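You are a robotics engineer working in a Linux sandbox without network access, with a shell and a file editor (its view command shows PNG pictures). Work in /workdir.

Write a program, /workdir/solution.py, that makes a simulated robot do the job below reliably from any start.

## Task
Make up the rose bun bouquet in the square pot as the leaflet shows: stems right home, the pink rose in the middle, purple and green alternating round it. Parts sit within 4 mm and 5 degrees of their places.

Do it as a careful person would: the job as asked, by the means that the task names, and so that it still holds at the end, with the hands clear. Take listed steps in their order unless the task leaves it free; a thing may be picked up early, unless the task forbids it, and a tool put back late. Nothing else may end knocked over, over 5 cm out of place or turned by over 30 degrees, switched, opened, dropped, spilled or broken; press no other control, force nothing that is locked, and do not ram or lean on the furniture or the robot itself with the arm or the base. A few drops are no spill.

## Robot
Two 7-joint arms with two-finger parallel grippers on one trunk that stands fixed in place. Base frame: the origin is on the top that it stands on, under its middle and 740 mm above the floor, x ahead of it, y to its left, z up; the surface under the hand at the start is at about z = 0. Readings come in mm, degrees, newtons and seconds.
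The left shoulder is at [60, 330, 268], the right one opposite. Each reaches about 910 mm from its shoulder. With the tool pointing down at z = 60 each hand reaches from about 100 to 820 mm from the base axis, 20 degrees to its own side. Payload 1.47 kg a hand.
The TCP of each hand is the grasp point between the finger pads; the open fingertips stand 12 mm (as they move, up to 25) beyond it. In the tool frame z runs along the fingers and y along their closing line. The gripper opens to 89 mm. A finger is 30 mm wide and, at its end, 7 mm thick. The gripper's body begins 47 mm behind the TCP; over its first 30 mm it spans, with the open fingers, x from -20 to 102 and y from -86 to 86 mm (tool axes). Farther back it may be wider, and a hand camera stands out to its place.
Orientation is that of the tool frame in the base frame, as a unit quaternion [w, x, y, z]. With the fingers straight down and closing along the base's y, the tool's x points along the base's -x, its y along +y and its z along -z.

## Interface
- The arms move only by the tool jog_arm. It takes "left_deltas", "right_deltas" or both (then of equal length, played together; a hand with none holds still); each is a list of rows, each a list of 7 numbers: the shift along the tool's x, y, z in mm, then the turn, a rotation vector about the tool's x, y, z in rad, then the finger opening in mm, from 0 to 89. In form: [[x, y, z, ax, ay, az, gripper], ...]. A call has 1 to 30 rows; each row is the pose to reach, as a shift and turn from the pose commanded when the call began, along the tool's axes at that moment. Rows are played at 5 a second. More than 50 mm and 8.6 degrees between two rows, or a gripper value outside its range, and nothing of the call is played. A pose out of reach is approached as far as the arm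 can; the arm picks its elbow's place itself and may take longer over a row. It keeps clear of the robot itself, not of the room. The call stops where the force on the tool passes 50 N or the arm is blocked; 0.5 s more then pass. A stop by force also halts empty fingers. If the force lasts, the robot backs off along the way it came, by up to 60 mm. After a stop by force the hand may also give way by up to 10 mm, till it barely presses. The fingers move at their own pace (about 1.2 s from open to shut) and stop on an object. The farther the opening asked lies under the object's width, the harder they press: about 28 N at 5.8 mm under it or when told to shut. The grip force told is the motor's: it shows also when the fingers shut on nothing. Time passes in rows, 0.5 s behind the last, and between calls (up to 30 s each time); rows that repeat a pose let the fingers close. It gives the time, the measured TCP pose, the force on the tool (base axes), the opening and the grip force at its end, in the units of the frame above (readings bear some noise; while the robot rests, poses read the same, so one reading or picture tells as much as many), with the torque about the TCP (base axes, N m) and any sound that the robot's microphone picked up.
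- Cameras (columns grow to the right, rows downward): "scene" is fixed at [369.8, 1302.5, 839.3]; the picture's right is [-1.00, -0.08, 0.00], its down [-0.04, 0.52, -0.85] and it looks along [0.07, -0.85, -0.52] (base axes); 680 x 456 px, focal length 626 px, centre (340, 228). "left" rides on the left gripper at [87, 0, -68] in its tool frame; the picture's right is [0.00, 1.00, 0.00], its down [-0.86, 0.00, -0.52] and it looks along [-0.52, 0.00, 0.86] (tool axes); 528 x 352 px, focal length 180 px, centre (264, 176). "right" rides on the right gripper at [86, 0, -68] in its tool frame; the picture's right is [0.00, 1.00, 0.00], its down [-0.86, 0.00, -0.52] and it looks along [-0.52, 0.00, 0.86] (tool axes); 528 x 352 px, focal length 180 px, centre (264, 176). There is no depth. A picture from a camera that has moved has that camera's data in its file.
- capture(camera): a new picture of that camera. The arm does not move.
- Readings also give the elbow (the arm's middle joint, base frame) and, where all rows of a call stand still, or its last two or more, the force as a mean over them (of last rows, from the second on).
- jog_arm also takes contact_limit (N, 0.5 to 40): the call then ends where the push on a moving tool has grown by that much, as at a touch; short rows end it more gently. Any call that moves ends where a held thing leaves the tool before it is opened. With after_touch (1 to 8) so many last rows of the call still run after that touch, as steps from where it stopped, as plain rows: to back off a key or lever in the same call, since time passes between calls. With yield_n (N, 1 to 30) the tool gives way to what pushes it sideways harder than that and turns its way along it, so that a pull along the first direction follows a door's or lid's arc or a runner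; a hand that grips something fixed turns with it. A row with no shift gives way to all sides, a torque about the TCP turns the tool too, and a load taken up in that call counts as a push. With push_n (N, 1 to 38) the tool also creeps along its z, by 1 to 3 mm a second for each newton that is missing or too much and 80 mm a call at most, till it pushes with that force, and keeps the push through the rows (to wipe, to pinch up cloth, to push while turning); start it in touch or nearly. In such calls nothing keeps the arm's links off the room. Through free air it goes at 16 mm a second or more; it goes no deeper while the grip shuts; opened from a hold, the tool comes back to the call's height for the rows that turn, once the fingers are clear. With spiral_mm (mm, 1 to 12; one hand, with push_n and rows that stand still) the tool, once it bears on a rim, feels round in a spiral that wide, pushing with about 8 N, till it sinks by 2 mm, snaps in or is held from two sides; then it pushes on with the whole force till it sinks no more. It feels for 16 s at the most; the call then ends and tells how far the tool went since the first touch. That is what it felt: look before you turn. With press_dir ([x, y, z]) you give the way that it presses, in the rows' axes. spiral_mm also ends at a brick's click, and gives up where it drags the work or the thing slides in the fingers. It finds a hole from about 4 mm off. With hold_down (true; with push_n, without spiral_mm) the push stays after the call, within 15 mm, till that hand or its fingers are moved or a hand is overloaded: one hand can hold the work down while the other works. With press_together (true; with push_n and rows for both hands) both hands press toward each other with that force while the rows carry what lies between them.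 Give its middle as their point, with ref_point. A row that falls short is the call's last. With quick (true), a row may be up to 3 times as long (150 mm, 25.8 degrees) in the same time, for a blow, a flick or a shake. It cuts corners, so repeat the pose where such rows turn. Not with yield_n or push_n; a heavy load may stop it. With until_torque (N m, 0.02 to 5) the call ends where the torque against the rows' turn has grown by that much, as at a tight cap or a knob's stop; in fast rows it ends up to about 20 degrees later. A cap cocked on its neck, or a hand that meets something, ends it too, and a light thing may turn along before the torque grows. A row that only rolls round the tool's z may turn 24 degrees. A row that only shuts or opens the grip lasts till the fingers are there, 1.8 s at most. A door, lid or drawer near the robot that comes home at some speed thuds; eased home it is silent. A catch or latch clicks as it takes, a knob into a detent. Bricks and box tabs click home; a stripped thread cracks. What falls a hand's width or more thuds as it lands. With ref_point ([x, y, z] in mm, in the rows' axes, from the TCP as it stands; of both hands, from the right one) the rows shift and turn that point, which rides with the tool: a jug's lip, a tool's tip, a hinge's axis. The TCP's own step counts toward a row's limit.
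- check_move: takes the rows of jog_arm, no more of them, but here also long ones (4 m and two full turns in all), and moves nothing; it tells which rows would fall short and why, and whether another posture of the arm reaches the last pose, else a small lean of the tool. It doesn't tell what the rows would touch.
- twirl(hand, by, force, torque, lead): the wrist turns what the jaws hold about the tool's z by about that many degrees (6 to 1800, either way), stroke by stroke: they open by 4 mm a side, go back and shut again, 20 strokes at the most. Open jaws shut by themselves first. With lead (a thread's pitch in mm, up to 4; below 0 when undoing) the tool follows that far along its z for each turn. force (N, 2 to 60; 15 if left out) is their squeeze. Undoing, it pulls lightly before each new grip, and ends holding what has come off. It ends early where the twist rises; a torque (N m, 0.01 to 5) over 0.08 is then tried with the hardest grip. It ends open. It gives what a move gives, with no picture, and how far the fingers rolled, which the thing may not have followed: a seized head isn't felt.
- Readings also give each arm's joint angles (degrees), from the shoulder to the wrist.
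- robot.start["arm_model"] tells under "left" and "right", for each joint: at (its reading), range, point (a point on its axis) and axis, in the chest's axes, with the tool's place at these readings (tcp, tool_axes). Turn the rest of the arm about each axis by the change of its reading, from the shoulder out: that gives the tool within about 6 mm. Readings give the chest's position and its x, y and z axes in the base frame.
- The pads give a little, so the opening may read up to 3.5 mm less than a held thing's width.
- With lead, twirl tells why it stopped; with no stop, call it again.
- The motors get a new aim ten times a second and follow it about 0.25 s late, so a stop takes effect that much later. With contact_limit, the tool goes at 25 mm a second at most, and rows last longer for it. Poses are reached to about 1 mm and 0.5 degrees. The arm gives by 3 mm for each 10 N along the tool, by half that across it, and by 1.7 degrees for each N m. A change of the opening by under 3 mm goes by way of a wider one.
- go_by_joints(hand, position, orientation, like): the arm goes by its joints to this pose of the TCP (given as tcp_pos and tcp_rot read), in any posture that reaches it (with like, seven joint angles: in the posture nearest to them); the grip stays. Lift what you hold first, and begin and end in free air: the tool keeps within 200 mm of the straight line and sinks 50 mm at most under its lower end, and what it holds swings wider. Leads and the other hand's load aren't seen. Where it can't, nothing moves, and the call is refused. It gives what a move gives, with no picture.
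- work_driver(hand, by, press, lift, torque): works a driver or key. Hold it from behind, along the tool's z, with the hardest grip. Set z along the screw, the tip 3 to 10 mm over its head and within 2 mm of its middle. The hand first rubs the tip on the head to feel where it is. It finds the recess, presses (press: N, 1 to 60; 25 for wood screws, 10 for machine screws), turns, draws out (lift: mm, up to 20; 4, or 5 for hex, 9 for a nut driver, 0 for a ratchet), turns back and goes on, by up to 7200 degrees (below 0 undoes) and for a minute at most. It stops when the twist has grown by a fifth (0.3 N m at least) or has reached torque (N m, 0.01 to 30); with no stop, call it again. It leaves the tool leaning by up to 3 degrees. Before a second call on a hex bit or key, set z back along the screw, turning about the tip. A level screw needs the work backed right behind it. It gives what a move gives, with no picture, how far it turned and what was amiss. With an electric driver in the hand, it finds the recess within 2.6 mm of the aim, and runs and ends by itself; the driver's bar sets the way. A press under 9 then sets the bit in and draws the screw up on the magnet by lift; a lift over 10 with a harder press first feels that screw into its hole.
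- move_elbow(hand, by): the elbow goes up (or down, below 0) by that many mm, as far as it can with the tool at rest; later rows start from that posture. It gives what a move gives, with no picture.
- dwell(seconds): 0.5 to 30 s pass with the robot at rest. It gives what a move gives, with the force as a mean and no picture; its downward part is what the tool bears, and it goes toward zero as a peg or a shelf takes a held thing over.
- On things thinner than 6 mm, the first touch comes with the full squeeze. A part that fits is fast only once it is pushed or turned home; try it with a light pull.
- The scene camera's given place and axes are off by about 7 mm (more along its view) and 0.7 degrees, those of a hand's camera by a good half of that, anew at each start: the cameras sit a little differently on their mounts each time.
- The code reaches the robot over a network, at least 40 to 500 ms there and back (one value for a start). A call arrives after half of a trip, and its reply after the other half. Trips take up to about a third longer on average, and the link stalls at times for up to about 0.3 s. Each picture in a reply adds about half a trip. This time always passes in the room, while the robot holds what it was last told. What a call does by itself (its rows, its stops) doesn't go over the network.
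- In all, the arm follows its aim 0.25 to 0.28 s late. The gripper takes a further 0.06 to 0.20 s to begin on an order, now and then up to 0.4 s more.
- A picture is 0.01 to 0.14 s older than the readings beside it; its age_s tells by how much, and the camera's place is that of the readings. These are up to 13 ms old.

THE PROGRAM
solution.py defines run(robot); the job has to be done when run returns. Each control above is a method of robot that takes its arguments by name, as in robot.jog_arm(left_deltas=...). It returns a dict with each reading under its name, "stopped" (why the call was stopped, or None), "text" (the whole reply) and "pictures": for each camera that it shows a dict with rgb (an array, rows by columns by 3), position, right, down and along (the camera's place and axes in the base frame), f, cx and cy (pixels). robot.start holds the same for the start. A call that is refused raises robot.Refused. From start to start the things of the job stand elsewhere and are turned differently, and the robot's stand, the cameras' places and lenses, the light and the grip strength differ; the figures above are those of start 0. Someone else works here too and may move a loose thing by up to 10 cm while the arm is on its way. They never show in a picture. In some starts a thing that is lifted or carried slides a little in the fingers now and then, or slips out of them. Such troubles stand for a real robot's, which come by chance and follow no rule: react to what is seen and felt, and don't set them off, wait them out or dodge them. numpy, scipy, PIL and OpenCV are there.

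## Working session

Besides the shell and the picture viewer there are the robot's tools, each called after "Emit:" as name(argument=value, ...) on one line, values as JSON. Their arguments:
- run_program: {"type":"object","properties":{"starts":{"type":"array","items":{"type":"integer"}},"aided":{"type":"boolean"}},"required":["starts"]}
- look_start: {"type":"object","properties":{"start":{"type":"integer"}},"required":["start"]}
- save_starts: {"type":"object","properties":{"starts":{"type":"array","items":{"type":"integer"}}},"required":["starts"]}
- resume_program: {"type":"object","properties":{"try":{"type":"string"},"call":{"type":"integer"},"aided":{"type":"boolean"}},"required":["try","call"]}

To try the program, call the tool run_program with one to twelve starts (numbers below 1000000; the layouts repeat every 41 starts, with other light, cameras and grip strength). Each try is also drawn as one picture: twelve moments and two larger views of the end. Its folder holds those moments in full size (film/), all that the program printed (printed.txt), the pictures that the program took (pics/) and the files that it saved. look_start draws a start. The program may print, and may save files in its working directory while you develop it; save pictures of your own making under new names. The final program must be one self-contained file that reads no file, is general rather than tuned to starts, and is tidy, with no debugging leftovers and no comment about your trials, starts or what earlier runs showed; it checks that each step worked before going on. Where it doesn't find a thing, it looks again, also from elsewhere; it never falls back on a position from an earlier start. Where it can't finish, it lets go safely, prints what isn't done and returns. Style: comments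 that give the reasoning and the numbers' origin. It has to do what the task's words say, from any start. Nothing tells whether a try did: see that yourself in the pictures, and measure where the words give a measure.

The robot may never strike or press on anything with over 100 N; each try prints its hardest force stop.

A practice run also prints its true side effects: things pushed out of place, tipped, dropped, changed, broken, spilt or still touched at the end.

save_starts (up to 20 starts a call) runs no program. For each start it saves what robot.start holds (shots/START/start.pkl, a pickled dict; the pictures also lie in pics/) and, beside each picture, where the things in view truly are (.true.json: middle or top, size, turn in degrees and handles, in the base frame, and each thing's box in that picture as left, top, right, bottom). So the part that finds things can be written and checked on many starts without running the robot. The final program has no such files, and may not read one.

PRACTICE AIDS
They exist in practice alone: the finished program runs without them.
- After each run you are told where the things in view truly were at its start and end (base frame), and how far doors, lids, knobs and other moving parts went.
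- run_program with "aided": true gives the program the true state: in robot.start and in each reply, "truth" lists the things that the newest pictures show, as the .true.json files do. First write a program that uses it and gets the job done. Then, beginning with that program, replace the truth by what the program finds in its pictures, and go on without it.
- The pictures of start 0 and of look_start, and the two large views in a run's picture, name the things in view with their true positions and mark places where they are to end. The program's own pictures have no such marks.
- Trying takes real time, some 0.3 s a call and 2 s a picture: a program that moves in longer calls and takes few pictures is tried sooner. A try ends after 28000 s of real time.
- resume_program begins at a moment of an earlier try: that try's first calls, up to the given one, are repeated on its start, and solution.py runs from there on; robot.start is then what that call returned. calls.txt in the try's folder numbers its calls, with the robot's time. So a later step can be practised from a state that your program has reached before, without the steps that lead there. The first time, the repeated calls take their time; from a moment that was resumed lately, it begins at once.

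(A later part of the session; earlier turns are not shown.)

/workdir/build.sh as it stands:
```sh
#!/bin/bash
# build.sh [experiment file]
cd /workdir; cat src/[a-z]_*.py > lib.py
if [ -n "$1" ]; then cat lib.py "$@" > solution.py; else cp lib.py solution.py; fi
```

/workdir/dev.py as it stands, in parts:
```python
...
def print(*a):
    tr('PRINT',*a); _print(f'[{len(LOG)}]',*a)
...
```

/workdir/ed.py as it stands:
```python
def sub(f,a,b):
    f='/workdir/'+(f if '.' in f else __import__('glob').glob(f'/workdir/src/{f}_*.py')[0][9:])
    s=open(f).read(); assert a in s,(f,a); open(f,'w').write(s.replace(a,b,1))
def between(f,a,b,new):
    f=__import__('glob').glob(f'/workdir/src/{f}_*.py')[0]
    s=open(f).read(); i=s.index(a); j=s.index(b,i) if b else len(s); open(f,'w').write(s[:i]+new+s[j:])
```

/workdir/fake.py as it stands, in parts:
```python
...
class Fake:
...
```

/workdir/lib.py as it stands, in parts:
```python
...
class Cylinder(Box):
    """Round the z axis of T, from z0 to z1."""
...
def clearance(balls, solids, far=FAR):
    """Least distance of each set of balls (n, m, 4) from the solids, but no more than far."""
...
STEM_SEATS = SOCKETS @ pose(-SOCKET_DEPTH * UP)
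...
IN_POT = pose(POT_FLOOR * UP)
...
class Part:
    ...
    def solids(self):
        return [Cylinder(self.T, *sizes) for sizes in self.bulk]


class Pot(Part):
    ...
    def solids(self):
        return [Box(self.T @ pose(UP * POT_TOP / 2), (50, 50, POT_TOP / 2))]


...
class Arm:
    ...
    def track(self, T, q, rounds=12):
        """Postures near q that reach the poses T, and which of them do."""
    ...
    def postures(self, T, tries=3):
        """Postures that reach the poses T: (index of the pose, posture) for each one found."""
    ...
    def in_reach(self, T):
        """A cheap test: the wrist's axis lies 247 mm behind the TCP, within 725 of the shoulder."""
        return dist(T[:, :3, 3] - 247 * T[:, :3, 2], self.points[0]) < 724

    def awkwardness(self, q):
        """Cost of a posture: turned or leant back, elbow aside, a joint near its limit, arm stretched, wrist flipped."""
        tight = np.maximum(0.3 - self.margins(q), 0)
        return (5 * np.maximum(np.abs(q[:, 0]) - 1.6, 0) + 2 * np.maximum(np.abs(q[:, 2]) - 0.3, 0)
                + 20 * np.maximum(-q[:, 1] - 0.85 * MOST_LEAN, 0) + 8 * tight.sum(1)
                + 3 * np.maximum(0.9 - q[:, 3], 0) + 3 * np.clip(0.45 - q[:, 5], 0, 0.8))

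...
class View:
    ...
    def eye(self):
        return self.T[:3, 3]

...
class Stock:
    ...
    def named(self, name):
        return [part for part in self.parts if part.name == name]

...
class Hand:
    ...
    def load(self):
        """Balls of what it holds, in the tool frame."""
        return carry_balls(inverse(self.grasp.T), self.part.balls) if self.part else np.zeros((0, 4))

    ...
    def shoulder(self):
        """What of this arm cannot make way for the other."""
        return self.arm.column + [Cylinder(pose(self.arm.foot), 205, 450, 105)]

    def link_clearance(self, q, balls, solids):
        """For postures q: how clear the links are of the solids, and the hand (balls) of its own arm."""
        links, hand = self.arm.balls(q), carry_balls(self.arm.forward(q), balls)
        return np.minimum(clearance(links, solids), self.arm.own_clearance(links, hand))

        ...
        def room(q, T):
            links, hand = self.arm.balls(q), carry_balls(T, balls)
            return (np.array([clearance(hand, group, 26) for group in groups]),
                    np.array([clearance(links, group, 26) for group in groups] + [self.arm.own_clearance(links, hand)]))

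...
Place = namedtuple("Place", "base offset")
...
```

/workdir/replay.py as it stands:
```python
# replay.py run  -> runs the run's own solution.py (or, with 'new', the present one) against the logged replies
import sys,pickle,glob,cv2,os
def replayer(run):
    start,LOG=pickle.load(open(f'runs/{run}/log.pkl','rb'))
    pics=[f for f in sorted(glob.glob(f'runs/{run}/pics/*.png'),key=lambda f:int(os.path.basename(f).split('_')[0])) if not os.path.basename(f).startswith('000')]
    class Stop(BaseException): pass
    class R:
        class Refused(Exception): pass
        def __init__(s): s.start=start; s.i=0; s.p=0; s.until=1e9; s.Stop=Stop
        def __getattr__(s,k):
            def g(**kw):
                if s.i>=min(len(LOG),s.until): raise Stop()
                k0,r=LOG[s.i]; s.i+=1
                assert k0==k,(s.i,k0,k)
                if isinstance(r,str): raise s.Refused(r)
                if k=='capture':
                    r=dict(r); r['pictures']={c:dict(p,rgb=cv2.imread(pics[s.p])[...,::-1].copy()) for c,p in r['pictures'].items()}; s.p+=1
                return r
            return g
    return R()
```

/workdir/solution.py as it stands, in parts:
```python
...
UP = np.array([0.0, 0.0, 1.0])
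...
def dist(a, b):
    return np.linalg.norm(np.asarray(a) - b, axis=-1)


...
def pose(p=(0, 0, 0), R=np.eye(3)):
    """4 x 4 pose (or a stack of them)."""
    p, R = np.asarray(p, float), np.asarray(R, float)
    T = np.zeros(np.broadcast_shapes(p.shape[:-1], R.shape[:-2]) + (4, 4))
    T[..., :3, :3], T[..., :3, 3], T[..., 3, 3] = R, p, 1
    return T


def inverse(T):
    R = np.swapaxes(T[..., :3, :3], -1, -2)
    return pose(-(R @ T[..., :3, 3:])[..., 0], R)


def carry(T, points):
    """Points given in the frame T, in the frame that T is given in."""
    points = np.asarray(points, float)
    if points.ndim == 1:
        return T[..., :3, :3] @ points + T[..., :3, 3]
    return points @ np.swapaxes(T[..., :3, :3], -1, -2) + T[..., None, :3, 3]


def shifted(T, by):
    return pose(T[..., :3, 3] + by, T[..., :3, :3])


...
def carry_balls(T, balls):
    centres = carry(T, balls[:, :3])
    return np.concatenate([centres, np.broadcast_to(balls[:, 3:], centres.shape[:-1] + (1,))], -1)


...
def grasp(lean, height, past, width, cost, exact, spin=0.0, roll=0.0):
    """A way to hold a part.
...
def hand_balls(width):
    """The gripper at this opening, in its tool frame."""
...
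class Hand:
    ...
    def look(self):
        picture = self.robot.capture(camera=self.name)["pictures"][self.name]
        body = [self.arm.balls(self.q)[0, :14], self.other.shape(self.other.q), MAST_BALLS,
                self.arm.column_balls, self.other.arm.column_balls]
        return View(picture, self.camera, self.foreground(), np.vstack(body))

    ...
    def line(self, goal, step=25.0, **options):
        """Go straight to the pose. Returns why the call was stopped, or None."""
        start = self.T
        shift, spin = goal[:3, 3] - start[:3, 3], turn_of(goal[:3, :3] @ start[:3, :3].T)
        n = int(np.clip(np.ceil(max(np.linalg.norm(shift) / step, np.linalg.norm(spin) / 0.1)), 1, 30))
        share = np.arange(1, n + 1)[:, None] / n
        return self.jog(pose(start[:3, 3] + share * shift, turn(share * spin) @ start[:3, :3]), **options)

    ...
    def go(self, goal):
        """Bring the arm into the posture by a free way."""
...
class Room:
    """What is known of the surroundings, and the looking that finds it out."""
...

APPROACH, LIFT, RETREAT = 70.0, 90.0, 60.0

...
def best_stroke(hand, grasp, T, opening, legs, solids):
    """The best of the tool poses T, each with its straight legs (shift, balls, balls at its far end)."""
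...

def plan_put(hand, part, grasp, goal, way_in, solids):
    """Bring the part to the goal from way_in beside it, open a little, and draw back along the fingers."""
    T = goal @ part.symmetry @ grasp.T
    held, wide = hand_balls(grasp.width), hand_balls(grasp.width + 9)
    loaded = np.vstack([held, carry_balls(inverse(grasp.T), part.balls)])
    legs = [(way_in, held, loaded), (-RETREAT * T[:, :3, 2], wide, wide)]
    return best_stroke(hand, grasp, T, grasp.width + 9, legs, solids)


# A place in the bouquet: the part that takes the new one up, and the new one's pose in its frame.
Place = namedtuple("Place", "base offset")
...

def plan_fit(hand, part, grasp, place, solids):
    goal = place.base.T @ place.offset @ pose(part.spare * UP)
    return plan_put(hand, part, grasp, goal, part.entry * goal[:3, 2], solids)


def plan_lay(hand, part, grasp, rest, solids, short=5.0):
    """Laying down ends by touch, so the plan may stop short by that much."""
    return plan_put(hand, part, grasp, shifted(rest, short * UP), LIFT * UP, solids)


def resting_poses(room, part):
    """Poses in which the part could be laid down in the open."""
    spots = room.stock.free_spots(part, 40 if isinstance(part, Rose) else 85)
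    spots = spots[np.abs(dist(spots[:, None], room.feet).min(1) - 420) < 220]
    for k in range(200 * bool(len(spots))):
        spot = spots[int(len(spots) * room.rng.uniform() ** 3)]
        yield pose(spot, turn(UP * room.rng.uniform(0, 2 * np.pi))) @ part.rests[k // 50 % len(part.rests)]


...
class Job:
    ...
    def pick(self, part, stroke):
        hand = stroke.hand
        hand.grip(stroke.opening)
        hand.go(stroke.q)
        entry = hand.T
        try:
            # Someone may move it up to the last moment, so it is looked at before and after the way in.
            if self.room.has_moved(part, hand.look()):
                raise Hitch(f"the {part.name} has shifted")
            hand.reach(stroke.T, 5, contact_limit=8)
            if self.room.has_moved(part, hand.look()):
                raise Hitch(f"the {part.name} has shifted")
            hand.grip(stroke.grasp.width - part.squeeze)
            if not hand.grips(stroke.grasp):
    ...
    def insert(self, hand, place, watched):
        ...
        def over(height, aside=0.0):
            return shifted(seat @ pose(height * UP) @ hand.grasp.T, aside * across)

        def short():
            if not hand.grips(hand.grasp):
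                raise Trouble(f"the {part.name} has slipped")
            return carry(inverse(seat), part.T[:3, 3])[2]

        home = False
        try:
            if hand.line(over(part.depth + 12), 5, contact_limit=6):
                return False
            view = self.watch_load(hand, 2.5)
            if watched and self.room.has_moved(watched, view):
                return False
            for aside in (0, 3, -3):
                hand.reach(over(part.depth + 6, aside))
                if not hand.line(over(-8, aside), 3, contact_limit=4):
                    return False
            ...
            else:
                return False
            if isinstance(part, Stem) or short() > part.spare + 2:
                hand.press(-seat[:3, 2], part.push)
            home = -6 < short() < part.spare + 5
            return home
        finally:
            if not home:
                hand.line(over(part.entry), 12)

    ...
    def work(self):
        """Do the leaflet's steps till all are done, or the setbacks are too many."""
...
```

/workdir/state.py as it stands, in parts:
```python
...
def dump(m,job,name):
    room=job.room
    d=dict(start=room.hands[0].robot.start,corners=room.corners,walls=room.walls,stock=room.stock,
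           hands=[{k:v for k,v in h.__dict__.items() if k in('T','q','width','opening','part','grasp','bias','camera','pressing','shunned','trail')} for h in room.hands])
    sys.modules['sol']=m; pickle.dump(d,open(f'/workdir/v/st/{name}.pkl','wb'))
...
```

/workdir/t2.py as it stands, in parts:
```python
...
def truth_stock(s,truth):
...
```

```bash
cd /workdir && cat rp.py grab.py fc.py fake.py; ls v v/fc 2>/dev/null | head -80; grep -v '  pic' runs/019_start25/trace.txt | grep -n -i 'purple\|Setback' | cut -c1-190 | head -90
```

```text
import sys,importlib.util
from replay import replayer
def rp(run,until,path=None):
    """replay up to call number `until`; returns (module, job)"""
    sp=importlib.util.spec_from_file_location('sol',path or f'runs/{run}/solution.py'); m=importlib.util.module_from_spec(sp); sp.loader.exec_module(m)
    R=replayer(run); R.until=until; job=m.Job(R)
    try: job.work()
    except R.Stop: pass
    except Exception as e: print('EXC',repr(e))
    return m,job
# grab.py run until : replays, and saves every Stock.fit call with <5 views as a test case
import sys,pickle,importlib.util,copy,os
from replay import replayer
run,until=sys.argv[1],int(sys.argv[2])
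sp=importlib.util.spec_from_file_location('sol',f'runs/{run}/solution.py'); m=importlib.util.module_from_spec(sp); sys.modules['sol']=m; sp.loader.exec_module(m)
R=replayer(run); R.until=until; job=m.Job(R); C=[]
f=m.Stock.fit
def g(self,part,views,slack,*a,**k):
    r=f(self,part,views,slack,*a,**k)
    if len(views)<5 and job.room.stock is self or len(views)>4 and part.name=='pot':
        for v in views: v.maps={}
        if part.name=='pot' or k.get('held'):
            C.append(pickle.dumps(dict(stock=self,part=part,views=views,slack=slack,a=a,k=k,r=tuple(r),run=run,n=R.i if hasattr(R,'i') else 0)))
    return r
m.Stock.fit=g
try: job.work()
except R.Stop: pass
except Exception as e: print('EXC',repr(e))
os.makedirs('v/fc',exist_ok=True); pickle.dump(C,open(f'v/fc/{run}.pkl','wb')); print(run,len(C))
import pickle,sys,glob,io
exec(open('/workdir/lib.py').read())
np.set_printoptions(suppress=True,precision=1,linewidth=220)
G=globals()
class U(pickle.Unpickler):
    def find_class(s,mod,n): return G[n] if mod=='sol' else super().find_class(mod,n)
def cases(pat='*'):
    for f in sorted(glob.glob(f'/workdir/v/fc/{pat}.pkl')):
        for b in pickle.load(open(f,'rb')):
            c=U(io.BytesIO(b)).load()
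            for v in c['views']:
                if not hasattr(v,'gripper'): v.gripper=hand_outline(v.width) if v.width else []
            yield c
def true_pot(run):
    s,L=pickle.load(open(f'/workdir/runs/{run}/log.pkl','rb'))
    t=[t for r in [s]+[r for k,r in L[:60] if not isinstance(r,str)] for t in r.get('truth') or [] if 'gift' in t['name']][0]
    return pose([*t['centre'][:2],0],turn(UP*t['yaw']*DEG))
from off import *
import json,glob
exec(open('devbase.py').read())
def truth_of(s):
    seen={}
    for f in glob.glob(f'shots/{s}/pics/*.true.json'):
        for t in json.load(open(f))['things']: seen[(t['name'],tuple(t['centre']))]=t
    return [seen[k] for k in sorted(seen)]
class Fake:
    class Refused(Exception): pass
    def __init__(s,n):
        s.start=pickle.load(open(f'shots/{n}/start.pkl','rb')); s.start['truth']=truth_of(n)
        s.arm={h:Arm(s.start,h) for h in HANDS}; s.q={h:np.radians(s.start[h+'_joint angles']) for h in HANDS}; s.w={h:89. for h in HANDS}
    def reply(s):
        r=dict(stopped=None,text='')
        for h in HANDS:
            T=s.arm[h].forward(s.q[h])[0]; x,y,z,w=Rotation.from_matrix(T[:3,:3]).as_quat()
            r.update({h+'_tcp_pos':T[:3,3],h+'_tcp_rot':[w,x,y,z],h+'_joint angles':np.degrees(s.q[h]),h+'_width':s.w[h],h+'_ft_force':[0,0,0],h+'_finger_force':0})
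        return r
    def go_by_joints(s,hand,position,orientation,like): s.q[hand]=np.radians(like); return s.reply()
    def capture(s,camera): return dict(pictures=s.start['pictures'],text='')
    def jog_arm(s,**kw):
        for h in HANDS:
            if h+'_deltas' in kw:
                T0=s.arm[h].forward(s.q[h])[0]
                for r in kw[h+'_deltas']:
                    q,ok=s.arm[h].track((T0@pose(r[:3],turn(r[3:6])))[None],s.q[h][None]); s.q[h]=q[0]; s.w[h]=r[6]
        return s.reply()
v:
a.png
b.png
c.png
cal_013_start26.pkl
cal_014_start1.pkl
cal_014_start10.pkl
cal_014_start14.pkl
fc
h_013_start26.pkl
roserays.pkl
rt
src_019
st
survey_013_596.pkl
sv
t2a.txt

v/fc:
016_start1.pkl
016_start2.pkl
016_start26.pkl
016_start3.pkl
017_start10.pkl
017_start12.pkl
017_start13.pkl
017_start14.pkl
017_start15.pkl
017_start4.pkl
017_start5.pkl
017_start6.pkl
017_start7.pkl
017_start8.pkl
018_start16.pkl
018_start17.pkl
018_start18.pkl
186:[238] PRINT Setback: the left arm was stopped: stopped (left hand): the held thing left the tool; the commanded pose is now the measured one.
187:[239] PRINT Setback: the left hand has lost its load.
279:[375] plan_transfer -> purple rose [353.4  91.1  27.4] cost 4.7 left -0/47 open 64.8 direct 1.7s
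280:[382]     fit purple rose 2 A 0.98/156 moved [-0.1 -0.2 -0.2] 0.3 err [-0.6  1.  -0. ] tilt 0.6/0
281:[382]     fit purple rose 2 A 0.98/156 moved [-0.1 -0.2 -0.2] 0.3 err [-0.6  1.  -0. ] tilt 0.6/0
283:[382] plan_transfer -> purple rose [353.3  91.   27. ] cost 6.7 left -0/47 open 64.8 direct 0.7s
285:[385]     fit purple rose 1 S 1.00/67 moved [0.7 0.1 0. ] 0.0 err [ 0.1  1.1 -0.2] tilt 0.0/0
287:[387]     fit purple rose 1 S 0.95/107 moved [1.8 0.6 0.1] 0.0 err [ 1.1  1.6 -0.1] tilt 0.0/0
288:[389]     fit purple rose 1 H 0.94/108 moved [0.1 1.2 1.8] 0.5 err [0.4 1.1 1.1] tilt 0.5/0
290:[390] PRINT Setback: the left hand fell short (stopped in row 8 (left hand): the held thing left the tool; the commanded pose is now the measured one).
291:[391] PRINT Setback: the left hand has lost its load.
331:[480] PRINT Setback: the stem is not to be found.
358:[539] plan_transfer -> purple rose [414.3  16.4  29. ] cost 4.7 left -0/47 open 64.8 direct 2.2s
359:[547]     fit purple rose 2 A 0.90/166 moved [-0.4  0.3  0. ] 1.2 err [-0.1 -2.3 10.8] tilt 1.9/166
360:[547]     fit purple rose 2 A 0.90/166 moved [-0.4  0.3  0. ] 1.2 err [-0.1 -2.3 10.8] tilt 1.9/166
362:[547] plan_transfer -> purple rose [413.9  16.8  29. ] cost 6.6 left -0/47 open 64.8 direct 1.0s
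364:[550]     fit purple rose 1 S 0.96/67 moved [ 1.4  0.8 -0. ] 0.0 err [ 1.3 -1.5 10.7] tilt 2.0/166
366:[552]     fit purple rose 1 S 0.75/106 moved [ 2.1  1.9 -0.2] 0.1 err [ 2.  -0.4 10.6] tilt 2.0/166
367:[554]     fit purple rose 1 H 0.93/101 moved [ 5.   5.3 -4.5] 1.3 err [3.9 3.9 6.2] tilt 2.2/166
368:[556]     fit purple rose 1 H 0.96/100 moved [ 0.6 -0.3 -0.1] 1.3 err [4.6 3.5 5.7] tilt 3.1/166
370:[558]     fit purple rose 1 H 0.88/100 moved [ 1.2 -0.  -0.1] 1.4 err [4.1 1.2 7.2] tilt 24.2/146
374:[561]     fit purple rose 1 H 0.90/99 moved [ 1.5  0.3 -1. ] 1.4 err [4.7 0.2 7.1] tilt 23.5/146
383:[581]     fit purple rose 1 H 0.84/98 moved [ 2.3  0.5 -1.3] 1.6 err [ 4.9 -0.5  6.7] tilt 22.9/146
387:[589]     fit purple rose 2 A 0.72/149 moved [-7.1 -4.1  7.1] 0.7 err [-4.6 -4.5  8.7] tilt 23.2/144
389:[594]     fit purple rose 4 A 0.72/251 moved [-6.8 -3.9  6.6] 0.9 err [-4.4 -4.4  8.2] tilt 23.4/144
390:[594]     fit purple rose 4 A 0.72/251 moved [-6.8 -3.9  6.6] 0.9 err [-4.4 -4.4  8.2] tilt 23.4/144
391:[594]     fit purple rose 4 A 0.68/264 moved [ 0.3  0.7 -0.4] 0.8 err [-3.5 -3.3  7.9] tilt 0.8/144
392:[594]     fit purple rose 4 A 0.55/266 moved [ 1.9  0.9 -1.4] 0.3 err [-0.1 -3.1  5.6] tilt 75.0/144
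393:[594]     fit purple rose 4 A 0.55/266 moved [ 1.4  1.6 -2.8] 0.8 err [-0.7 -2.   4.2] tilt 74.4/144
394:[594]     fit purple rose 4 A 0.56/283 moved [ 0.9  1.5 -1.8] 0.9 err [-1.4 -1.6  5.2] tilt 74.4/144
395:[594]     fit purple rose 4 A 0.59/285 moved [ 0.9  1.2 -1.2] 0.3 err [-1.7 -1.6  5.8] tilt 75.1/144
396:[594]     fit purple rose 4 A 0.60/293 moved [ 1.2  1.2 -0.9] 0.9 err [-1.7 -1.2  6.1] tilt 75.9/144
397:[594]     fit purple rose 4 A 0.69/282 moved [1.  2.7 0.4] 1.7 err [-2.4  0.4  7.4] tilt 74.9/144
398:[594]     fit purple rose 4 A 0.67/277 moved [ 0.9  2.  -0.3] 2.9 err [-2.8 -0.3  6.7] tilt 75.4/144
399:[594]     fit purple rose 4 A 0.55/267 moved [ 0.6  2.4 -1.4] 1.6 err [-3.7  0.1  5.5] tilt 76.6/144
400:[594]     fit purple rose 4 A 0.55/259 moved [ 0.3  4.  -2.6] 0.8 err [-4.4  1.6  4.4] tilt 75.5/144
401:[594]     fit purple rose 4 A 0.45/259 moved [-0.2  3.3 -2.8] 1.5 err [-5.2  0.6  4.2] tilt 76.1/144
402:[594]     fit purple rose 4 A 0.43/274 moved [ 2.1  0.9 -2. ] 0.7 err [-3.2 -2.2  5. ] tilt 74.5/144
403:[594]     fit purple rose 4 A 0.49/283 moved [-2.6  1.6 -0.8] 2.6 err [-8.1 -2.   6.2] tilt 76.0/144
404:[594]     fit purple rose 4 A 0.52/283 moved [-0.3  0.4 -0.7] 1.6 err [-5.8 -3.6  6.3] tilt 75.8/144
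405:[594]     fit purple rose 4 A 0.61/280 moved [ 0.9  0.  -0.8] 0.6 err [-4.6 -4.4  6.2] tilt 74.4/144
406:[594]     fit purple rose 4 A 0.66/263 moved [-0.2 -0.1 -1.9] 1.6 err [-5.5 -5.   5.1] tilt 73.8/144
407:[594]     fit purple rose 4 A 0.68/263 moved [-0.  0. -2.] 0.8 err [-5.1 -5.2  5. ] tilt 74.2/144
408:[594]     fit purple rose 4 A 0.64/270 moved [ 0.4  0.1 -1.8] 1.6 err [-4.3 -5.4  5.2] tilt 74.8/144
409:[594]     fit purple rose 4 A 0.62/280 moved [ 0.6  0.3 -2.5] 0.3 err [-3.7 -5.3  4.5] tilt 75.3/144
410:[594]     fit purple rose 4 A 0.58/278 moved [ 0.6 -0.3 -2.1] 2.1 err [-3.3 -6.1  4.9] tilt 76.5/144
411:[594]     fit purple rose 4 A 0.49/269 moved [ 1.   0.1 -2.7] 2.2 err [-2.4 -5.6  4.3] tilt 76.8/144
412:[594]     fit purple rose 4 A 0.47/261 moved [ 0.7  0.1 -3.8] 1.7 err [-2.2 -5.4  3.2] tilt 76.7/144
413:[594]     fit purple rose 4 A 0.45/261 moved [ 2.8 -0.7 -2.9] 1.6 err [ 0.2 -5.9  4.1] tilt 75.3/144
414:[594]     fit purple rose 4 A 0.51/263 moved [ 2.9 -0.2 -2.5] 1.4 err [ 0.6 -5.   4.5] tilt 75.8/144
415:[594]     fit purple rose 4 A 0.59/271 moved [ 2.6  0.4 -1.8] 0.5 err [ 0.5 -4.   5.2] tilt 75.1/144
416:[594]     fit purple rose 4 A 0.62/265 moved [ 3.2  1.  -3.7] 1.7 err [ 1.  -2.9  2. ] tilt 115.5/144
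417:[594]     fit purple rose 4 A 0.66/263 moved [ 3.6  1.8 -4. ] 1.7 err [ 1.3 -1.7  1.8] tilt 116.2/144
418:[594]     fit purple rose 4 A 0.70/265 moved [ 3.7  2.8 -4.4] 2.2 err [ 1.3 -0.3  1.4] tilt 117.0/144
419:[594]     fit purple rose 4 A 0.73/263 moved [ 3.4  3.1 -4.1] 2.5 err [0.7 0.3 1.6] tilt 117.4/144
420:[594]     fit purple rose 4 A 0.74/274 moved [ 2.3  2.8 -3.1] 1.4 err [-0.7  0.2  2.6] tilt 116.0/144
421:[594]     fit purple rose 4 A 0.70/277 moved [ 1.5  2.4 -2.1] 0.7 err [-1.9  0.   3.7] tilt 115.2/144
422:[594]     fit purple rose 4 A 0.63/279 moved [ 1.   2.6 -2.2] 1.7 err [-2.7  0.2  3.6] tilt 114.3/144
423:[594]     fit purple rose 4 A 0.56/280 moved [-0.1  3.6 -3. ] 1.0 err [-4.3  1.1  2.7] tilt 115.1/144
424:[594]     fit purple rose 4 A 0.56/277 moved [-1.7  3.7 -3.5] 1.2 err [-6.3  1.1  2.2] tilt 116.2/144
425:[594]     fit purple rose 4 A 0.56/282 moved [-2.4  2.9 -3.2] 1.2 err [-7.3  0.   2.5] tilt 116.2/144
426:[594]     fit purple rose 4 A 0.53/288 moved [-2.   2.  -1.8] 1.1 err [-7.2 -1.2  3.9] tilt 116.1/144
427:[594]     fit purple rose 4 A 0.61/292 moved [-0.1  1.  -1.9] 2.3 err [-5.5 -2.7  3.8] tilt 115.5/144
428:[594]     fit purple rose 4 A 0.62/267 moved [-0.8  0.6 -2.9] 0.8 err [-6.3 -3.4  2.8] tilt 115.5/144
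429:[594]     fit purple rose 4 A 0.59/258 moved [-0.9  0.  -4.2] 1.3 err [-6.3 -4.4  1.6] tilt 115.8/144
430:[594]     fit purple rose 4 A 0.58/257 moved [ 0.2  0.  -3.5] 0.5 err [-5.  -4.8  2.3] tilt 115.1/144
431:[594]     fit purple rose 4 A 0.61/258 moved [ 0.2  0.1 -3.7] 0.5 err [-4.8 -5.   2.1] tilt 114.5/144
432:[594]     fit purple rose 4 A 0.66/252 moved [ 0.3  0.2 -4.4] 1.8 err [-4.3 -5.2  1.4] tilt 113.9/144
433:[594]     fit purple rose 4 A 0.75/265 moved [ 0.4  0.  -3.9] 1.1 err [-3.8 -5.6  1.9] tilt 114.9/144
434:[594]     fit purple rose 4 A 0.71/276 moved [ 0.9  0.6 -3. ] 1.8 err [-2.9 -5.   2.8] tilt 115.5/144
435:[594]     fit purple rose 4 A 0.64/283 moved [ 1.3 -0.2 -3. ] 2.1 err [-2.1 -5.8  2.7] tilt 115.5/144
436:[594]     fit purple rose 4 A 0.58/269 moved [ 1.4 -1.3 -3.7] 1.8 err [-1.6 -6.7  2.1] tilt 116.0/144
437:[594]     fit purple rose 4 A 0.50/271 moved [ 1.8 -0.7 -3.4] 0.9 err [-0.9 -5.9  2.3] tilt 114.9/144
438:[594]     fit purple rose 4 A 0.51/279 moved [ 1.   0.3 -2. ] 1.1 err [-1.4 -4.6  3.8] tilt 114.1/144
439:[594]     fit purple rose 4 A 0.56/268 moved [ 2.6  0.4 -3.3] 2.2 err [ 0.4 -3.9  2.4] tilt 114.8/144
440:[594]     fit purple rose 4 A 0.63/267 moved [ 0.4 -0.1 -2.8] 1.1 err [-3.4 -4.1  1.9] tilt 178.9/144
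441:[594] PRINT Setback: the purple rose does not sit right.
443:[594] plan_transfer -> purple rose [390.2 189.  179.5] cost 9.3 left -0/47 open 64.8 relay [281. -40.   8.] 3.4s
444:[601]     fit purple rose 2 A 0.94/104 moved [ 0.6  0.7 -2. ] 0.5 err [-3.8 -3.7  6.2] tilt 22.9/144
445:[601]     fit purple rose 2 A 0.94/104 moved [ 0.6  0.7 -2. ] 0.5 err [-3.8 -3.7  6.2] tilt 22.9/144
446:[601] plan_transfer -> purple rose [390.8 189.7 177.5] cost 11.5 left -0/47 open 64.8 relay [281. 110.   8.] 2.7s
448:[604]     fit purple rose 1 S 0.90/49 moved [-1.8  0.2  0. ] 0.1 err [-5.6 -3.4  6.2] tilt 22.9/144
450:[606]     fit purple rose 1 S 0.87/77 moved [-0.2  0.1  0. ] 0.1 err [-4.  -3.5  6.2] tilt 22.9/144
451:[608]     fit purple rose 1 H 0.80/105 moved [-3.   0.7 -2. ] 0.9 err [-6.6  0.2  3.3] tilt 22.0/150
452:[610]     fit purple rose 1 H 0.87/107 moved [ 1.5 -2.2  2. ] 0.8 err [-5.2 -1.8  5.3] tilt 21.4/150
454:[612]     fit purple rose 1 H 0.83/106 moved [-0.7 -0.  -0.3] 0.6 err [-4.6  0.1  6.6] tilt 1.6/173
457:[615] plan_transfer -> purple rose [281. 110.  27.] cost 4.6 left -0/47 open 64.8 direct 1.6s
458:[622]     fit purple rose 2 A 0.99/156 moved [-2.6 -3.1 10.4] 2.0 err [-0.6 -2.2 11.2] tilt 2.0/166
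459:[622]     fit purple rose 2 A 0.99/156 moved [-2.6 -3.1 10.4] 2.0 err [-0.6 -2.2 11.2] tilt 2.0/166
461:[622] plan_transfer -> purple rose [278.4 106.9  37.4] cost 6.7 left -0/47 open 64.8 direct 0.8s
```

```bash
cd /workdir && for r in runs/01[5-9]*; do n=$(grep -E 'fit (green|purple|pink) rose [24] A' $r/trace.txt 2>/dev/null | awk '{split($NF,a,"/"); if (a[2]+0>25) print $1, $3, a[2]}' | sort -u -k1,1 | tr '\n' ';'); c=$(tail -n1 $r/printed.txt); echo "$r $c :: $n"; done; cat replay.py
```

```text
runs/015_start0 cpu 197 :: [904] pink 77;[909] pink 77;
runs/015_start26 cpu 253 :: 
runs/016_start1 cpu 96 :: 
runs/016_start2 cpu 131 :: 
runs/016_start26 cpu 92 :: 
runs/016_start3 cpu 76 :: 
runs/017_start10 cpu 107 :: 
runs/017_start11  :: 
runs/017_start12 cpu 398 :: 
runs/017_start13 cpu 96 :: 
runs/017_start14 cpu 90 :: 
runs/017_start15 cpu 689 :: 
runs/017_start4 cpu 175 :: 
runs/017_start5 cpu 120 :: 
runs/017_start6 cpu 132 :: 
runs/017_start7 cpu 140 :: 
runs/017_start8 cpu 134 :: 
runs/017_start9  :: 
runs/018_start15 cpu 28 :: 
runs/018_start16 cpu 101 :: 
runs/018_start17 cpu 171 :: 
runs/018_start18 cpu 70 :: 
runs/019_start11 cpu 80 :: 
runs/019_start12 cpu 87 :: 
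runs/019_start15 cpu 116 :: 
runs/019_start16 cpu 96 :: 
runs/019_start17 cpu 743 :: 
runs/019_start18 cpu 103 :: 
runs/019_start19 cpu 160 :: 
runs/019_start25 cpu 315 :: [1003] purple 77;[1009] purple 77;[1014] purple 77;[1020] purple 77;[1026] purple 77;[1033] purple 77;[547] purple 166;[589] purple 144;[594] purple 144;[601] purple 144;[622] purple 166;[756] purple 77;[761] purple 77;[766] purple 77;[772] purple 77;[777] purple 77;[783] purple 77;[835] purple 77;[841] purple 77;[846] purple 77;[852] purple 77;[857] purple 77;[864] purple 77;[916] purple 77;[922] purple 77;[928] purple 77;[934] purple 77;[940] purple 77;[946] purple 77;
runs/019_start4 cpu 183 :: 
runs/019_start9 cpu 192 :: 
# replay.py run  -> runs the run's own solution.py (or, with 'new', the present one) against the logged replies
import sys,pickle,glob,cv2,os
def replayer(run):
    start,LOG=pickle.load(open(f'runs/{run}/log.pkl','rb'))
    pics=[f for f in sorted(glob.glob(f'runs/{run}/pics/*.png'),key=lambda f:int(os.path.basename(f).split('_')[0])) if not os.path.basename(f).startswith('000')]
    class Stop(BaseException): pass
    class R:
        class Refused(Exception): pass
        def __init__(s): s.start=start; s.i=0; s.p=0; s.until=1e9; s.Stop=Stop
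        def __getattr__(s,k):
            def g(**kw):
                if s.i>=min(len(LOG),s.until): raise Stop()
                k0,r=LOG[s.i]; s.i+=1
                assert k0==k,(s.i,k0,k)
                if isinstance(r,str): raise s.Refused(r)
                if k=='capture':
                    r=dict(r); r['pictures']={c:dict(p,rgb=cv2.imread(pics[s.p])[...,::-1].copy()) for c,p in r['pictures'].items()}; s.p+=1
                return r
            return g
    return R()
```

```bash
cd /workdir && grep -h 'Setback' runs/01[6-9]*/trace.txt | sed 's/^\[[0-9]*\] PRINT //' | cut -c1-110 | sed 's/[0-9]\+/N/g; s/left\|right/H/g' | sort | uniq -c | sort -rn | head -40; python3 - <<'E'
import pickle,glob,numpy as np
# every rest pose of a rose seen in truth
for run in sorted(glob.glob('/workdir/runs/01[3-9]*')):
    try: s,L=pickle.load(open(run+'/log.pkl','rb'))
    except Exception as e: continue
    seen={}
    for i,(k,r) in enumerate(L):
        if isinstance(r,str): continue
        for t in r.get('truth') or []:
            if 'rose' in t['name'] and t['centre'][2]<70 and t['tilt']>3:
                key=(t['name'][:6],tuple(np.round(np.array(t['centre'])/4)))
                seen.setdefault(key,[i,t['centre'],t['tilt'],0])[3]+=1
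    for k,v in seen.items():
        if v[3]>2: print(run[-11:],k[0],v)
E
```

```text
     48 Setback: there is no way to get a stem into its place.
     20 Setback: there is no room to lay the stem down.
     18 Setback: the H hand has lost its load.
     11 Setback: a move of the H arm was refused: it found no way there; nothing moved.
     10 Setback: no free way for the H arm.
      8 Setback: there is no way to get a purple rose into its place.
      6 Setback: the pot is not where it was.
      5 Setback: the holder has slipped.
      5 Setback: the H arm was stopped: stopped (H hand): the held thing H the tool; the commanded pose is no
      4 Setback: the stem is not where it was.
      4 Setback: the stem has shifted.
      4 Setback: seen from close by, the H hand cannot take the purple rose.
      3 Setback: the stem has slipped.
      3 Setback: the H hand fell short (stopped in row N (H hand): the held thing H the tool; the commanded p
      3 Setback: dropped for the test.
      2 Setback: the purple rose does not sit H.
      2 Setback: the H hand fell short (stopped in row N (H hand): the held thing H the tool; the commanded
      2 Setback: the H hand cannot get a look at the purple rose.
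      2 Setback: seen from close by, the H hand cannot take the stem.
      1 Setback: the stem is not to be found.
      1 Setback: the stem does not go into its place.
      1 Setback: the purple rose has slipped.
      1 Setback: the pink rose has slipped.
      1 Setback: the holder is not where it was.
      1 Setback: the green rose is not where it was.
      1 Setback: the green rose has shifted.
      1 Setback: the H arm was stopped: stopped (H hand): the arm was blocked; the commanded pose is now the mea
013_start26 green  [511, [557.0, 93.0, 23.0], 77, 157]
013_start26 green  [668, [560.0, 92.0, 23.0], 77, 317]
/014_start1 pink s [150, [173.0, 313.0, 23.0], 74, 16]
014_start10 green  [87, [246.0, 127.0, 24.0], 115, 20]
014_start14 pink s [115, [227.0, 474.0, 23.0], 74, 13]
/015_start0 green  [0, [117.0, -48.0, 25.0], 17, 603]
/015_start0 pink s [720, [113.0, -145.0, 23.0], 77, 194]
/016_start2 purple [0, [449.0, -382.0, 26.0], 22, 387]
/016_start2 green  [0, [542.0, -516.0, 26.0], 24, 311]
017_start12 purple [0, [246.0, 91.0, 25.0], 15, 1271]
017_start13 purple [0, [331.0, 119.0, 24.0], 14, 351]
/017_start4 green  [0, [195.0, -132.0, 25.0], 15, 483]
/017_start6 purple [0, [369.0, 114.0, 26.0], 21, 484]
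/017_start7 purple [0, [183.0, 144.0, 26.0], 23, 419]
018_start16 green  [0, [245.0, -19.0, 25.0], 16, 177]
018_start16 purple [0, [489.0, -13.0, 25.0], 15, 177]
018_start17 purple [0, [125.0, 151.0, 26.0], 20, 671]
018_start17 purple [0, [321.0, 133.0, 26.0], 21, 671]
019_start12 purple [0, [246.0, 91.0, 25.0], 15, 318]
019_start16 green  [0, [245.0, -19.0, 25.0], 16, 301]
019_start16 purple [0, [489.0, -13.0, 25.0], 15, 384]
019_start17 purple [0, [125.0, 151.0, 26.0], 20, 1726]
019_start17 purple [0, [321.0, 133.0, 26.0], 21, 1726]
019_start25 purple [392, [414.0, 19.0, 20.0], 166, 163]
019_start25 purple [616, [279.0, 109.0, 28.0], 166, 17]
019_start25 purple [657, [529.0, 184.0, 23.0], 77, 382]
/019_start4 green  [0, [195.0, -132.0, 25.0], 15, 509]
```

```bash
cd /workdir && cat > grabs.py <<'E'
# grabs.py run until : replays, and saves every Room.seek call on a rose with the truth
import sys,pickle,importlib.util,os,numpy as np
from replay import replayer
run,until=sys.argv[1],int(sys.argv[2])
sp=importlib.util.spec_from_file_location('sol',f'runs/{run}/solution.py'); m=importlib.util.module_from_spec(sp); sys.modules['sol']=m; sp.loader.exec_module(m)
R=replayer(run); R.until=until; job=m.Job(R); C=[]
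LOG=pickle.load(open(f'runs/{run}/log.pkl','rb'))[1]
name='seek' if hasattr(m.Room,'seek') else 'measure'
f=getattr(m.Room,name); last=[None]
def g(self,part,views):
    if isinstance(part,m.Rose) and last[0]!=(R.i,len(views)):
        last[0]=(R.i,len(views))
        for v in views: v.maps={}
        ts=[t for k,r in LOG[max(R.i-8,0):R.i] if not isinstance(r,str) for t in r.get('truth') or [] if part.colour in t['name'] and 'rose' in t['name']]
        t=min(ts,key=lambda t:m.dist(t['centre'],part.centre)) if ts else None
        C.append(pickle.dumps(dict(stock=self.stock,part=part,views=views,run=run,n=R.i,truth=t)))
    return f(self,part,views)
setattr(m.Room,name,g)
try: job.work()
except R.Stop: pass
except Exception as e: print('EXC',repr(e))
os.makedirs('v/rs',exist_ok=True); pickle.dump(C,open(f'v/rs/{run}.pkl','wb')); print(run,len(C))
E
(OMP_NUM_THREADS=1 python3 grabs.py 019_start25 1100 > v/g25.txt 2>&1; OMP_NUM_THREADS=1 python3 grabs.py 015_start0 1100 > v/g0.txt 2>&1; OMP_NUM_THREADS=1 python3 grabs.py 019_start16 1100 > v/g16.txt 2>&1) &
sleep 1
python3 - <<'E'
from ed import *
between('k','def plan_put','# A place in the bouquet','''def plan_put(hand, part, grasp, goal, way_in, solids):
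    """Bring the part to the goal through the places way_in beside it, open a little, and draw back along the fingers."""
    T = goal @ part.symmetry @ grasp.T
    held, wide = hand_balls(grasp.width), hand_balls(grasp.width + 9)
    loaded = np.vstack([held, carry_balls(inverse(grasp.T), part.balls)])
    legs = [(way_in[0], held, loaded), (-RETREAT * T[:, :3, 2], wide, wide)] + [(at, held, held) for at in way_in[1:]]
    return best_stroke(hand, grasp, T, grasp.width + 9, legs, solids)


''')
between('k','def plan_fit','def resting_poses','''def plan_fit(hand, part, grasp, place, solids):
    goal = place.base.T @ place.offset @ pose(part.spare * UP)
    axis = goal[:3, 2]
    stroke = plan_put(hand, part, grasp, goal, [part.entry * axis], solids)
    if stroke.hand or axis[2] > 0.99:
        return stroke
    # Where the place leans toward something, the part comes straight down till it is just over it.
    bend = (part.depth + HOVER) * axis
    stroke = plan_put(hand, part, grasp, goal, [bend + (part.entry - part.depth - HOVER) * UP, bend], solids)
    return stroke._replace(cost=stroke.cost + 1)


def plan_lay(hand, part, grasp, rest, solids, short=5.0):
    """Laying down ends by touch, so the plan may stop short by that much."""
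    return plan_put(hand, part, grasp, shifted(rest, short * UP), [LIFT * UP], solids)


''')
sub('k','APPROACH, LIFT, RETREAT = 70.0, 90.0, 60.0','''# Straight moves: toward a part, up with it, and away from it; and how high over its place it stops for a last look.
APPROACH, LIFT, RETREAT, HOVER = 70.0, 90.0, 60.0, 12.0''')
sub('m','''        hand.go(stroke.q)
        # The part's turn''','''        hand.go(stroke.q)
        entry = hand.T
        # The part's turn''')
sub('m','over(part.depth + 12), 5','over(part.depth + HOVER), 5')
sub('m','''                hand.line(over(part.entry), 12)''','''                if carry(inverse(seat), part.T[:3, 3])[2] < part.depth + HOVER:
                    hand.line(over(part.depth + HOVER), 12)
                hand.line(entry, 12)''')
E
./build.sh; time OMP_NUM_THREADS=1 python3 t2.py 17 3 7
```

```text
17 h7l20 s20l35 s5l35 s5l25 s10l100> s5l35 g19l26 g5l-0 p11r-0> p6r-14 p10r-0> p5l-0 p6r-14 34
3 h7l20 s7l35 s5l35 s10l78> s5l35 s10l-78> s5l35 g9l26 g9r14 p8l26 p6r14 p5r-0 23
7 h7l20 s6l58 s6l58 s7l58 s12l0> s5l35 g9l26 g5r-0 p6r14 p9r-0> p5l-0 p6r-14 20
real	1m17.693s
user	1m16.936s
sys	0m0.127s
```

```bash
cd /workdir && cat > t11.py <<'E'
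from t2 import *
s=int(sys.argv[1]); F=Fake(s); job=Job(F); room=job.room; room.stock,room.walls=truth_stock(s,F.start['truth']); st=room.stock
pot=st.named('pot')[0]; h=st.holder; h.T=pot.T@IN_POT; st.seat(h,np.eye(4)); st.seat(pot,inverse(IN_POT))
print('pot',pot.T[:3,3],'walls',[(w.normals,w.offsets) for w in room.walls])
stem=st.named('stem')[0]
for seat in STEM_SEATS:
    print('socket',carry(h.T@seat,115*UP))
    for hand in room.hands:
        sol=room.solids(*st.named('stem'))+hand.other.shoulder()
        for g in stem.grasps[:6]:
            k=plan_fit(hand,stem,g,Place(h,seat),sol)
            if k.hand:
                q=hand.arm.track(k.T[None],k.q[None])[0]; b=np.vstack([hand_balls(53),carry_balls(inverse(g.T),stem.balls)])
                print('  ',hand.name,round(np.degrees(np.arctan2(-g.T[2,0],-g.T[2,2]))),round(k.cost,1),np.degrees(k.q).round(),'awk',hand.arm.awkwardness(np.vstack([k.q,q])),'link',hand.link_clearance(np.vstack([k.q,q]),b,sol))
E
OMP_NUM_THREADS=1 python3 t11.py 17; cat v/g25.txt
```

```text
pot [232. 331.   0.] walls [(array([[-0.99,  0.12, -0.  ]]), array([-650.74]))]
socket [290.22 306.29 167.41]
   left 0 2.4 [ 29. -21. -14. 128.  -8.  95. 135.] awk [0. 0.] link [40. 40.]
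   left 15 2.3 [ -7. -10.  12. 120.   3. 104.  33.] awk [0. 0.] link [40. 40.]
   left 25 2.4 [ -6.  -3.   9. 115.   6. 110.  33.] awk [0. 0.] link [40. 40.]
   left 35 2.4 [-10.   5.  10. 111.   9. 116.  33.] awk [0. 0.] link [40. 40.]
   left 45 2.5 [ 14.   8.  18. 114. -24. 119. -36.] awk [0.03 0.02] link [40. 40.]
   left 58 2.4 [-11.  20.   5. 103.  16. 129.  33.] awk [0. 0.] link [40. 40.]
   right 15 2.4 [ 57.  38.  -3.  63.  38.  79. 112.] awk [0. 0.] link [40. 40.]
   right 25 2.4 [ 56.  30.  -2.  80.  47.  66. 112.] awk [0. 0.] link [40. 40.]
   right 35 2.4 [45. 31.  8. 83. 55. 65. 96.] awk [0. 0.] link [40. 40.]
   right 45 2.4 [56. 30. -8. 89. 75. 69. 84.] awk [0. 0.] link [40. 40.]
   right 58 2.4 [52. 30. -4. 95. 89. 71. 72.] awk [0. 0.] link [40. 40.]
socket [256.71 389.22 167.41]
   left 0 2.3 [-33. -32.  -3. 138.  10.  94.  71.] awk [0. 0.] link [40. 40.]
   left 15 2.3 [-45. -28.  -3. 138.  20.  97.  70.] awk [0. 0.] link [40. 40.]
   left 25 2.3 [-47. -25.  -7. 138.  25. 100.  65.] awk [0. 0.] link [40. 40.]
   left 35 2.4 [-39.  -0.   7. 117.   7. 117. -10.] awk [0. 0.] link [40. 40.]
   left 45 2.3 [-55. -10.  -7. 135.  32. 110.  47.] awk [0. 0.] link [40. 40.]
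   left 58 2.4 [-55.  -3. -12. 135.  37. 116.  42.] awk [0. 0.] link [40. 40.]
socket [173.78 355.71 167.41]
   left 35 17.7 [  8. -69.  -5. 153.  -9. 108. -18.] awk [ 9.38 10.81] link [13.89 23.01]
socket [207.29 272.78 167.41]
   left 0 5.8 [ 84. -23. -15. 139. 159. -82.   5.] awk [3.23 2.5 ] link [40.   30.83]
   left 15 2.4 [ 49. -41.  11. 145. -13. 103.  -5.] awk [0. 0.] link [40. 40.]
   left 25 2.4 [ 49. -31.  11. 141. -14. 108.  -2.] awk [0. 0.] link [40. 40.]
   left 35 2.4 [ 54. -20.   7. 137. -15. 113.   2.] awk [0. 0.] link [40. 40.]
   left 45 2.4 [ 71. -11.  -6. 134. -18. 118.   0.] awk [0. 0.] link [40. 40.]
   left 58 2.4 [ 56.  -0.   2. 129. -14. 124.   6.] awk [0. 0.] link [40. 40.]
   right 0 9.2 [119.   5. -42. 113.  -1.  41.  71.] awk [3.23 2.51] link [40.   25.07]
   right 15 3.3 [ 81.   0.  -6. 122.  19.  28. 111.] awk [0.   0.49] link [40. 40.]
   right 25 3.1 [ 67.  -1.   7. 125.  45.  25.  87.] awk [0.04 0.52] link [40. 40.]
   right 35 2.7 [ 89.  -1. -18. 125.  68.  29.  64.] awk [0.01 0.04] link [40. 40.]
   right 45 3.0 [ 44.   4.  21. 121.  73.  44.  47.] awk [0.12 0.17] link [40. 40.]
   right 58 2.5 [ 73.  -1.  -5. 134. 126.  41.  23.] awk [0. 0.] link [40. 40.]
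```

```bash
cd /workdir && sed -e 's/hand.other.shoulder()/hand.other.arm.column+[Cylinder(pose(hand.other.arm.foot),205,335,70)]/' -e 's/for seat in STEM_SEATS:/for seat in STEM_SEATS[int(sys.argv[2]):][:1]:/' t11.py > t11b.py && OMP_NUM_THREADS=1 python3 t11b.py 17 2; cat v/g25.txt
```

```text
pot [232. 331.   0.] walls [(array([[-0.99,  0.12, -0.  ]]), array([-650.74]))]
socket [173.78 355.71 167.41]
   left 35 17.7 [  8. -69.  -5. 153.  -9. 108. -18.] awk [ 9.38 10.81] link [13.89 23.01]
```

View /workdir/shots/17/pics/000_scene.png

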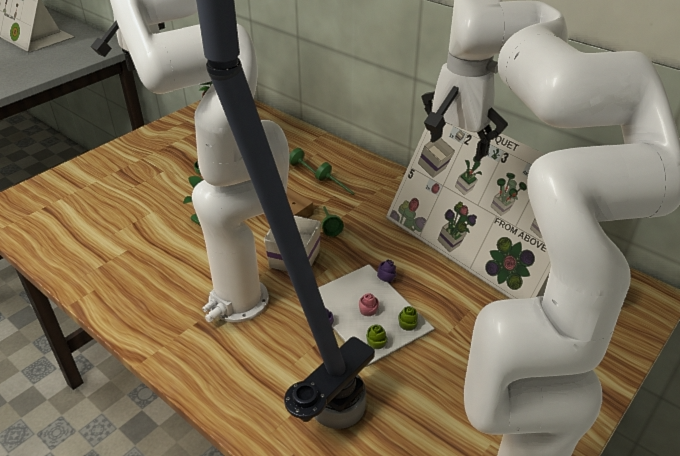

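```bash
cd /workdir && cat > t12.py <<'E'
from t2 import *
s=17; F=Fake(s); job=Job(F); room=job.room; room.stock,room.walls=truth_stock(s,F.start['truth']); st=room.stock
pot=st.named('pot')[0]; h=st.holder; h.T=pot.T@IN_POT; st.seat(h,np.eye(4)); st.seat(pot,inverse(IN_POT))
stem=st.named('stem')[0]; goal=h.T@STEM_SEATS[2]
for hand in room.hands:
  for lean in (15,25,35,45,58,78):
    g=grasp(lean,108.5,11,53,0,True); T=goal@stem.symmetry@g.T
    b=hand_balls(62); sol=room.solids(*st.named('stem'))
    for k in range(0,36):
        Tk=np.array([T[k],shifted(T[k],43*goal[:3,2]),shifted(T[k],-60*T[k,:3,2])])
        g1=clearance(carry_balls(Tk,b),sol); g2=clearance(carry_balls(Tk,b),room.hands[0].arm.column+[Cylinder(pose(room.hands[0].arm.foot),205,335,66)])
        if min(g1.min(),g2.min())<2: continue
        i,q=hand.arm.postures(Tk[:1],12)
        if len(q):
            lk=hand.link_clearance(q,b,sol+hand.other.arm.column); j=np.argmax(np.minimum(lk,20)-hand.arm.awkwardness(q))
            print(hand.name,lean,k*10,'z',T[k,:3,2].round(2),'room',g1.round(),'col',g2.round(),np.degrees(q[j]).round(),lk[j].round(),hand.arm.awkwardness(q)[j].round(1))
        else: print(hand.name,lean,k*10,'z',T[k,:3,2].round(2),'room',g1.round(),'col',g2.round(),'unreach',hand.arm.in_reach(Tk))
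E
OMP_NUM_THREADS=1 python3 t12.py | cut -c1-170; cat v/g25.txt
```

```text
left 35 180 z [-0.2   0.08 -0.98] room [ 4. 40. 20.] col [14.  3. 24.] [ 21. -25. -16. 154. 169. -63. 171.] 25.0 5.8
left 35 200 z [-0.25 -0.11 -0.96] room [ 4. 29.  5.] col [18.  8. 35.] [  44.  -31.  -45.  152.  165.  -66. -171.] 32.0 6.2
left 35 280 z [ 0.15 -0.68 -0.72] room [ 2. 12. 29.] col [16.  4. 25.] [ -43.   -2.  -28.  154. -158.  -69.  163.] 20.0 3.6
left 45 280 z [ 0.08 -0.79 -0.61] room [ 4. 11. 31.] col [26.  5. 34.] [-72. -32.   4. 163.  23.  98. -10.] 26.0 0.0
left 58 280 z [-0.01 -0.9  -0.43] room [ 6.  9. 35.] col [25.  6. 40.] [-81. -15.  15. 157.  23. 100. -14.] 25.0 0.0
left 58 290 z [ 0.12 -0.92 -0.38] room [ 8. 12. 36.] col [25.  3. 39.] [-87. -14.  14. 159.  24. 101. -11.] 25.0 0.0
left 78 270 z [-0.31 -0.93 -0.19] room [ 5.  8. 26.] col [28.  7. 40.] [-59.   7.   5. 146.  17. 105. -14.] 28.0 0.0
left 78 280 z [-0.16 -0.98 -0.13] room [ 7.  8. 21.] col [26.  5. 40.] [-58.   9.  -4. 147.  20. 106. -15.] 26.0 0.0
left 78 290 z [-0.   -1.   -0.06] room [ 6.  9. 19.] col [25.  3. 40.] [-84.  11.  14. 149.  21. 105. -12.] 25.0 0.0
right 35 180 z [-0.2   0.08 -0.98] room [ 4. 40. 20.] col [14.  3. 24.] [79. 50. -6. 54. 18. 75. 94.] 40.0 0.0
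right 35 200 z [-0.25 -0.11 -0.96] room [ 4. 29.  5.] col [18.  8. 35.] unreach [False False False]
right 35 280 z [ 0.15 -0.68 -0.72] room [ 2. 12. 29.] col [16.  4. 25.] unreach [False False False]
right 45 280 z [ 0.08 -0.79 -0.61] room [ 4. 11. 31.] col [26.  5. 34.] unreach [False False False]
right 58 280 z [-0.01 -0.9  -0.43] room [ 6.  9. 35.] col [25.  6. 40.] unreach [False False False]
right 58 290 z [ 0.12 -0.92 -0.38] room [ 8. 12. 36.] col [25.  3. 39.] unreach [False False False]
right 78 270 z [-0.31 -0.93 -0.19] room [ 5.  8. 26.] col [28.  7. 40.] unreach [False False False]
right 78 280 z [-0.16 -0.98 -0.13] room [ 7.  8. 21.] col [26.  5. 40.] unreach [False False False]
right 78 290 z [-0.   -1.   -0.06] room [ 6.  9. 19.] col [25.  3. 40.] unreach [False False False]
```

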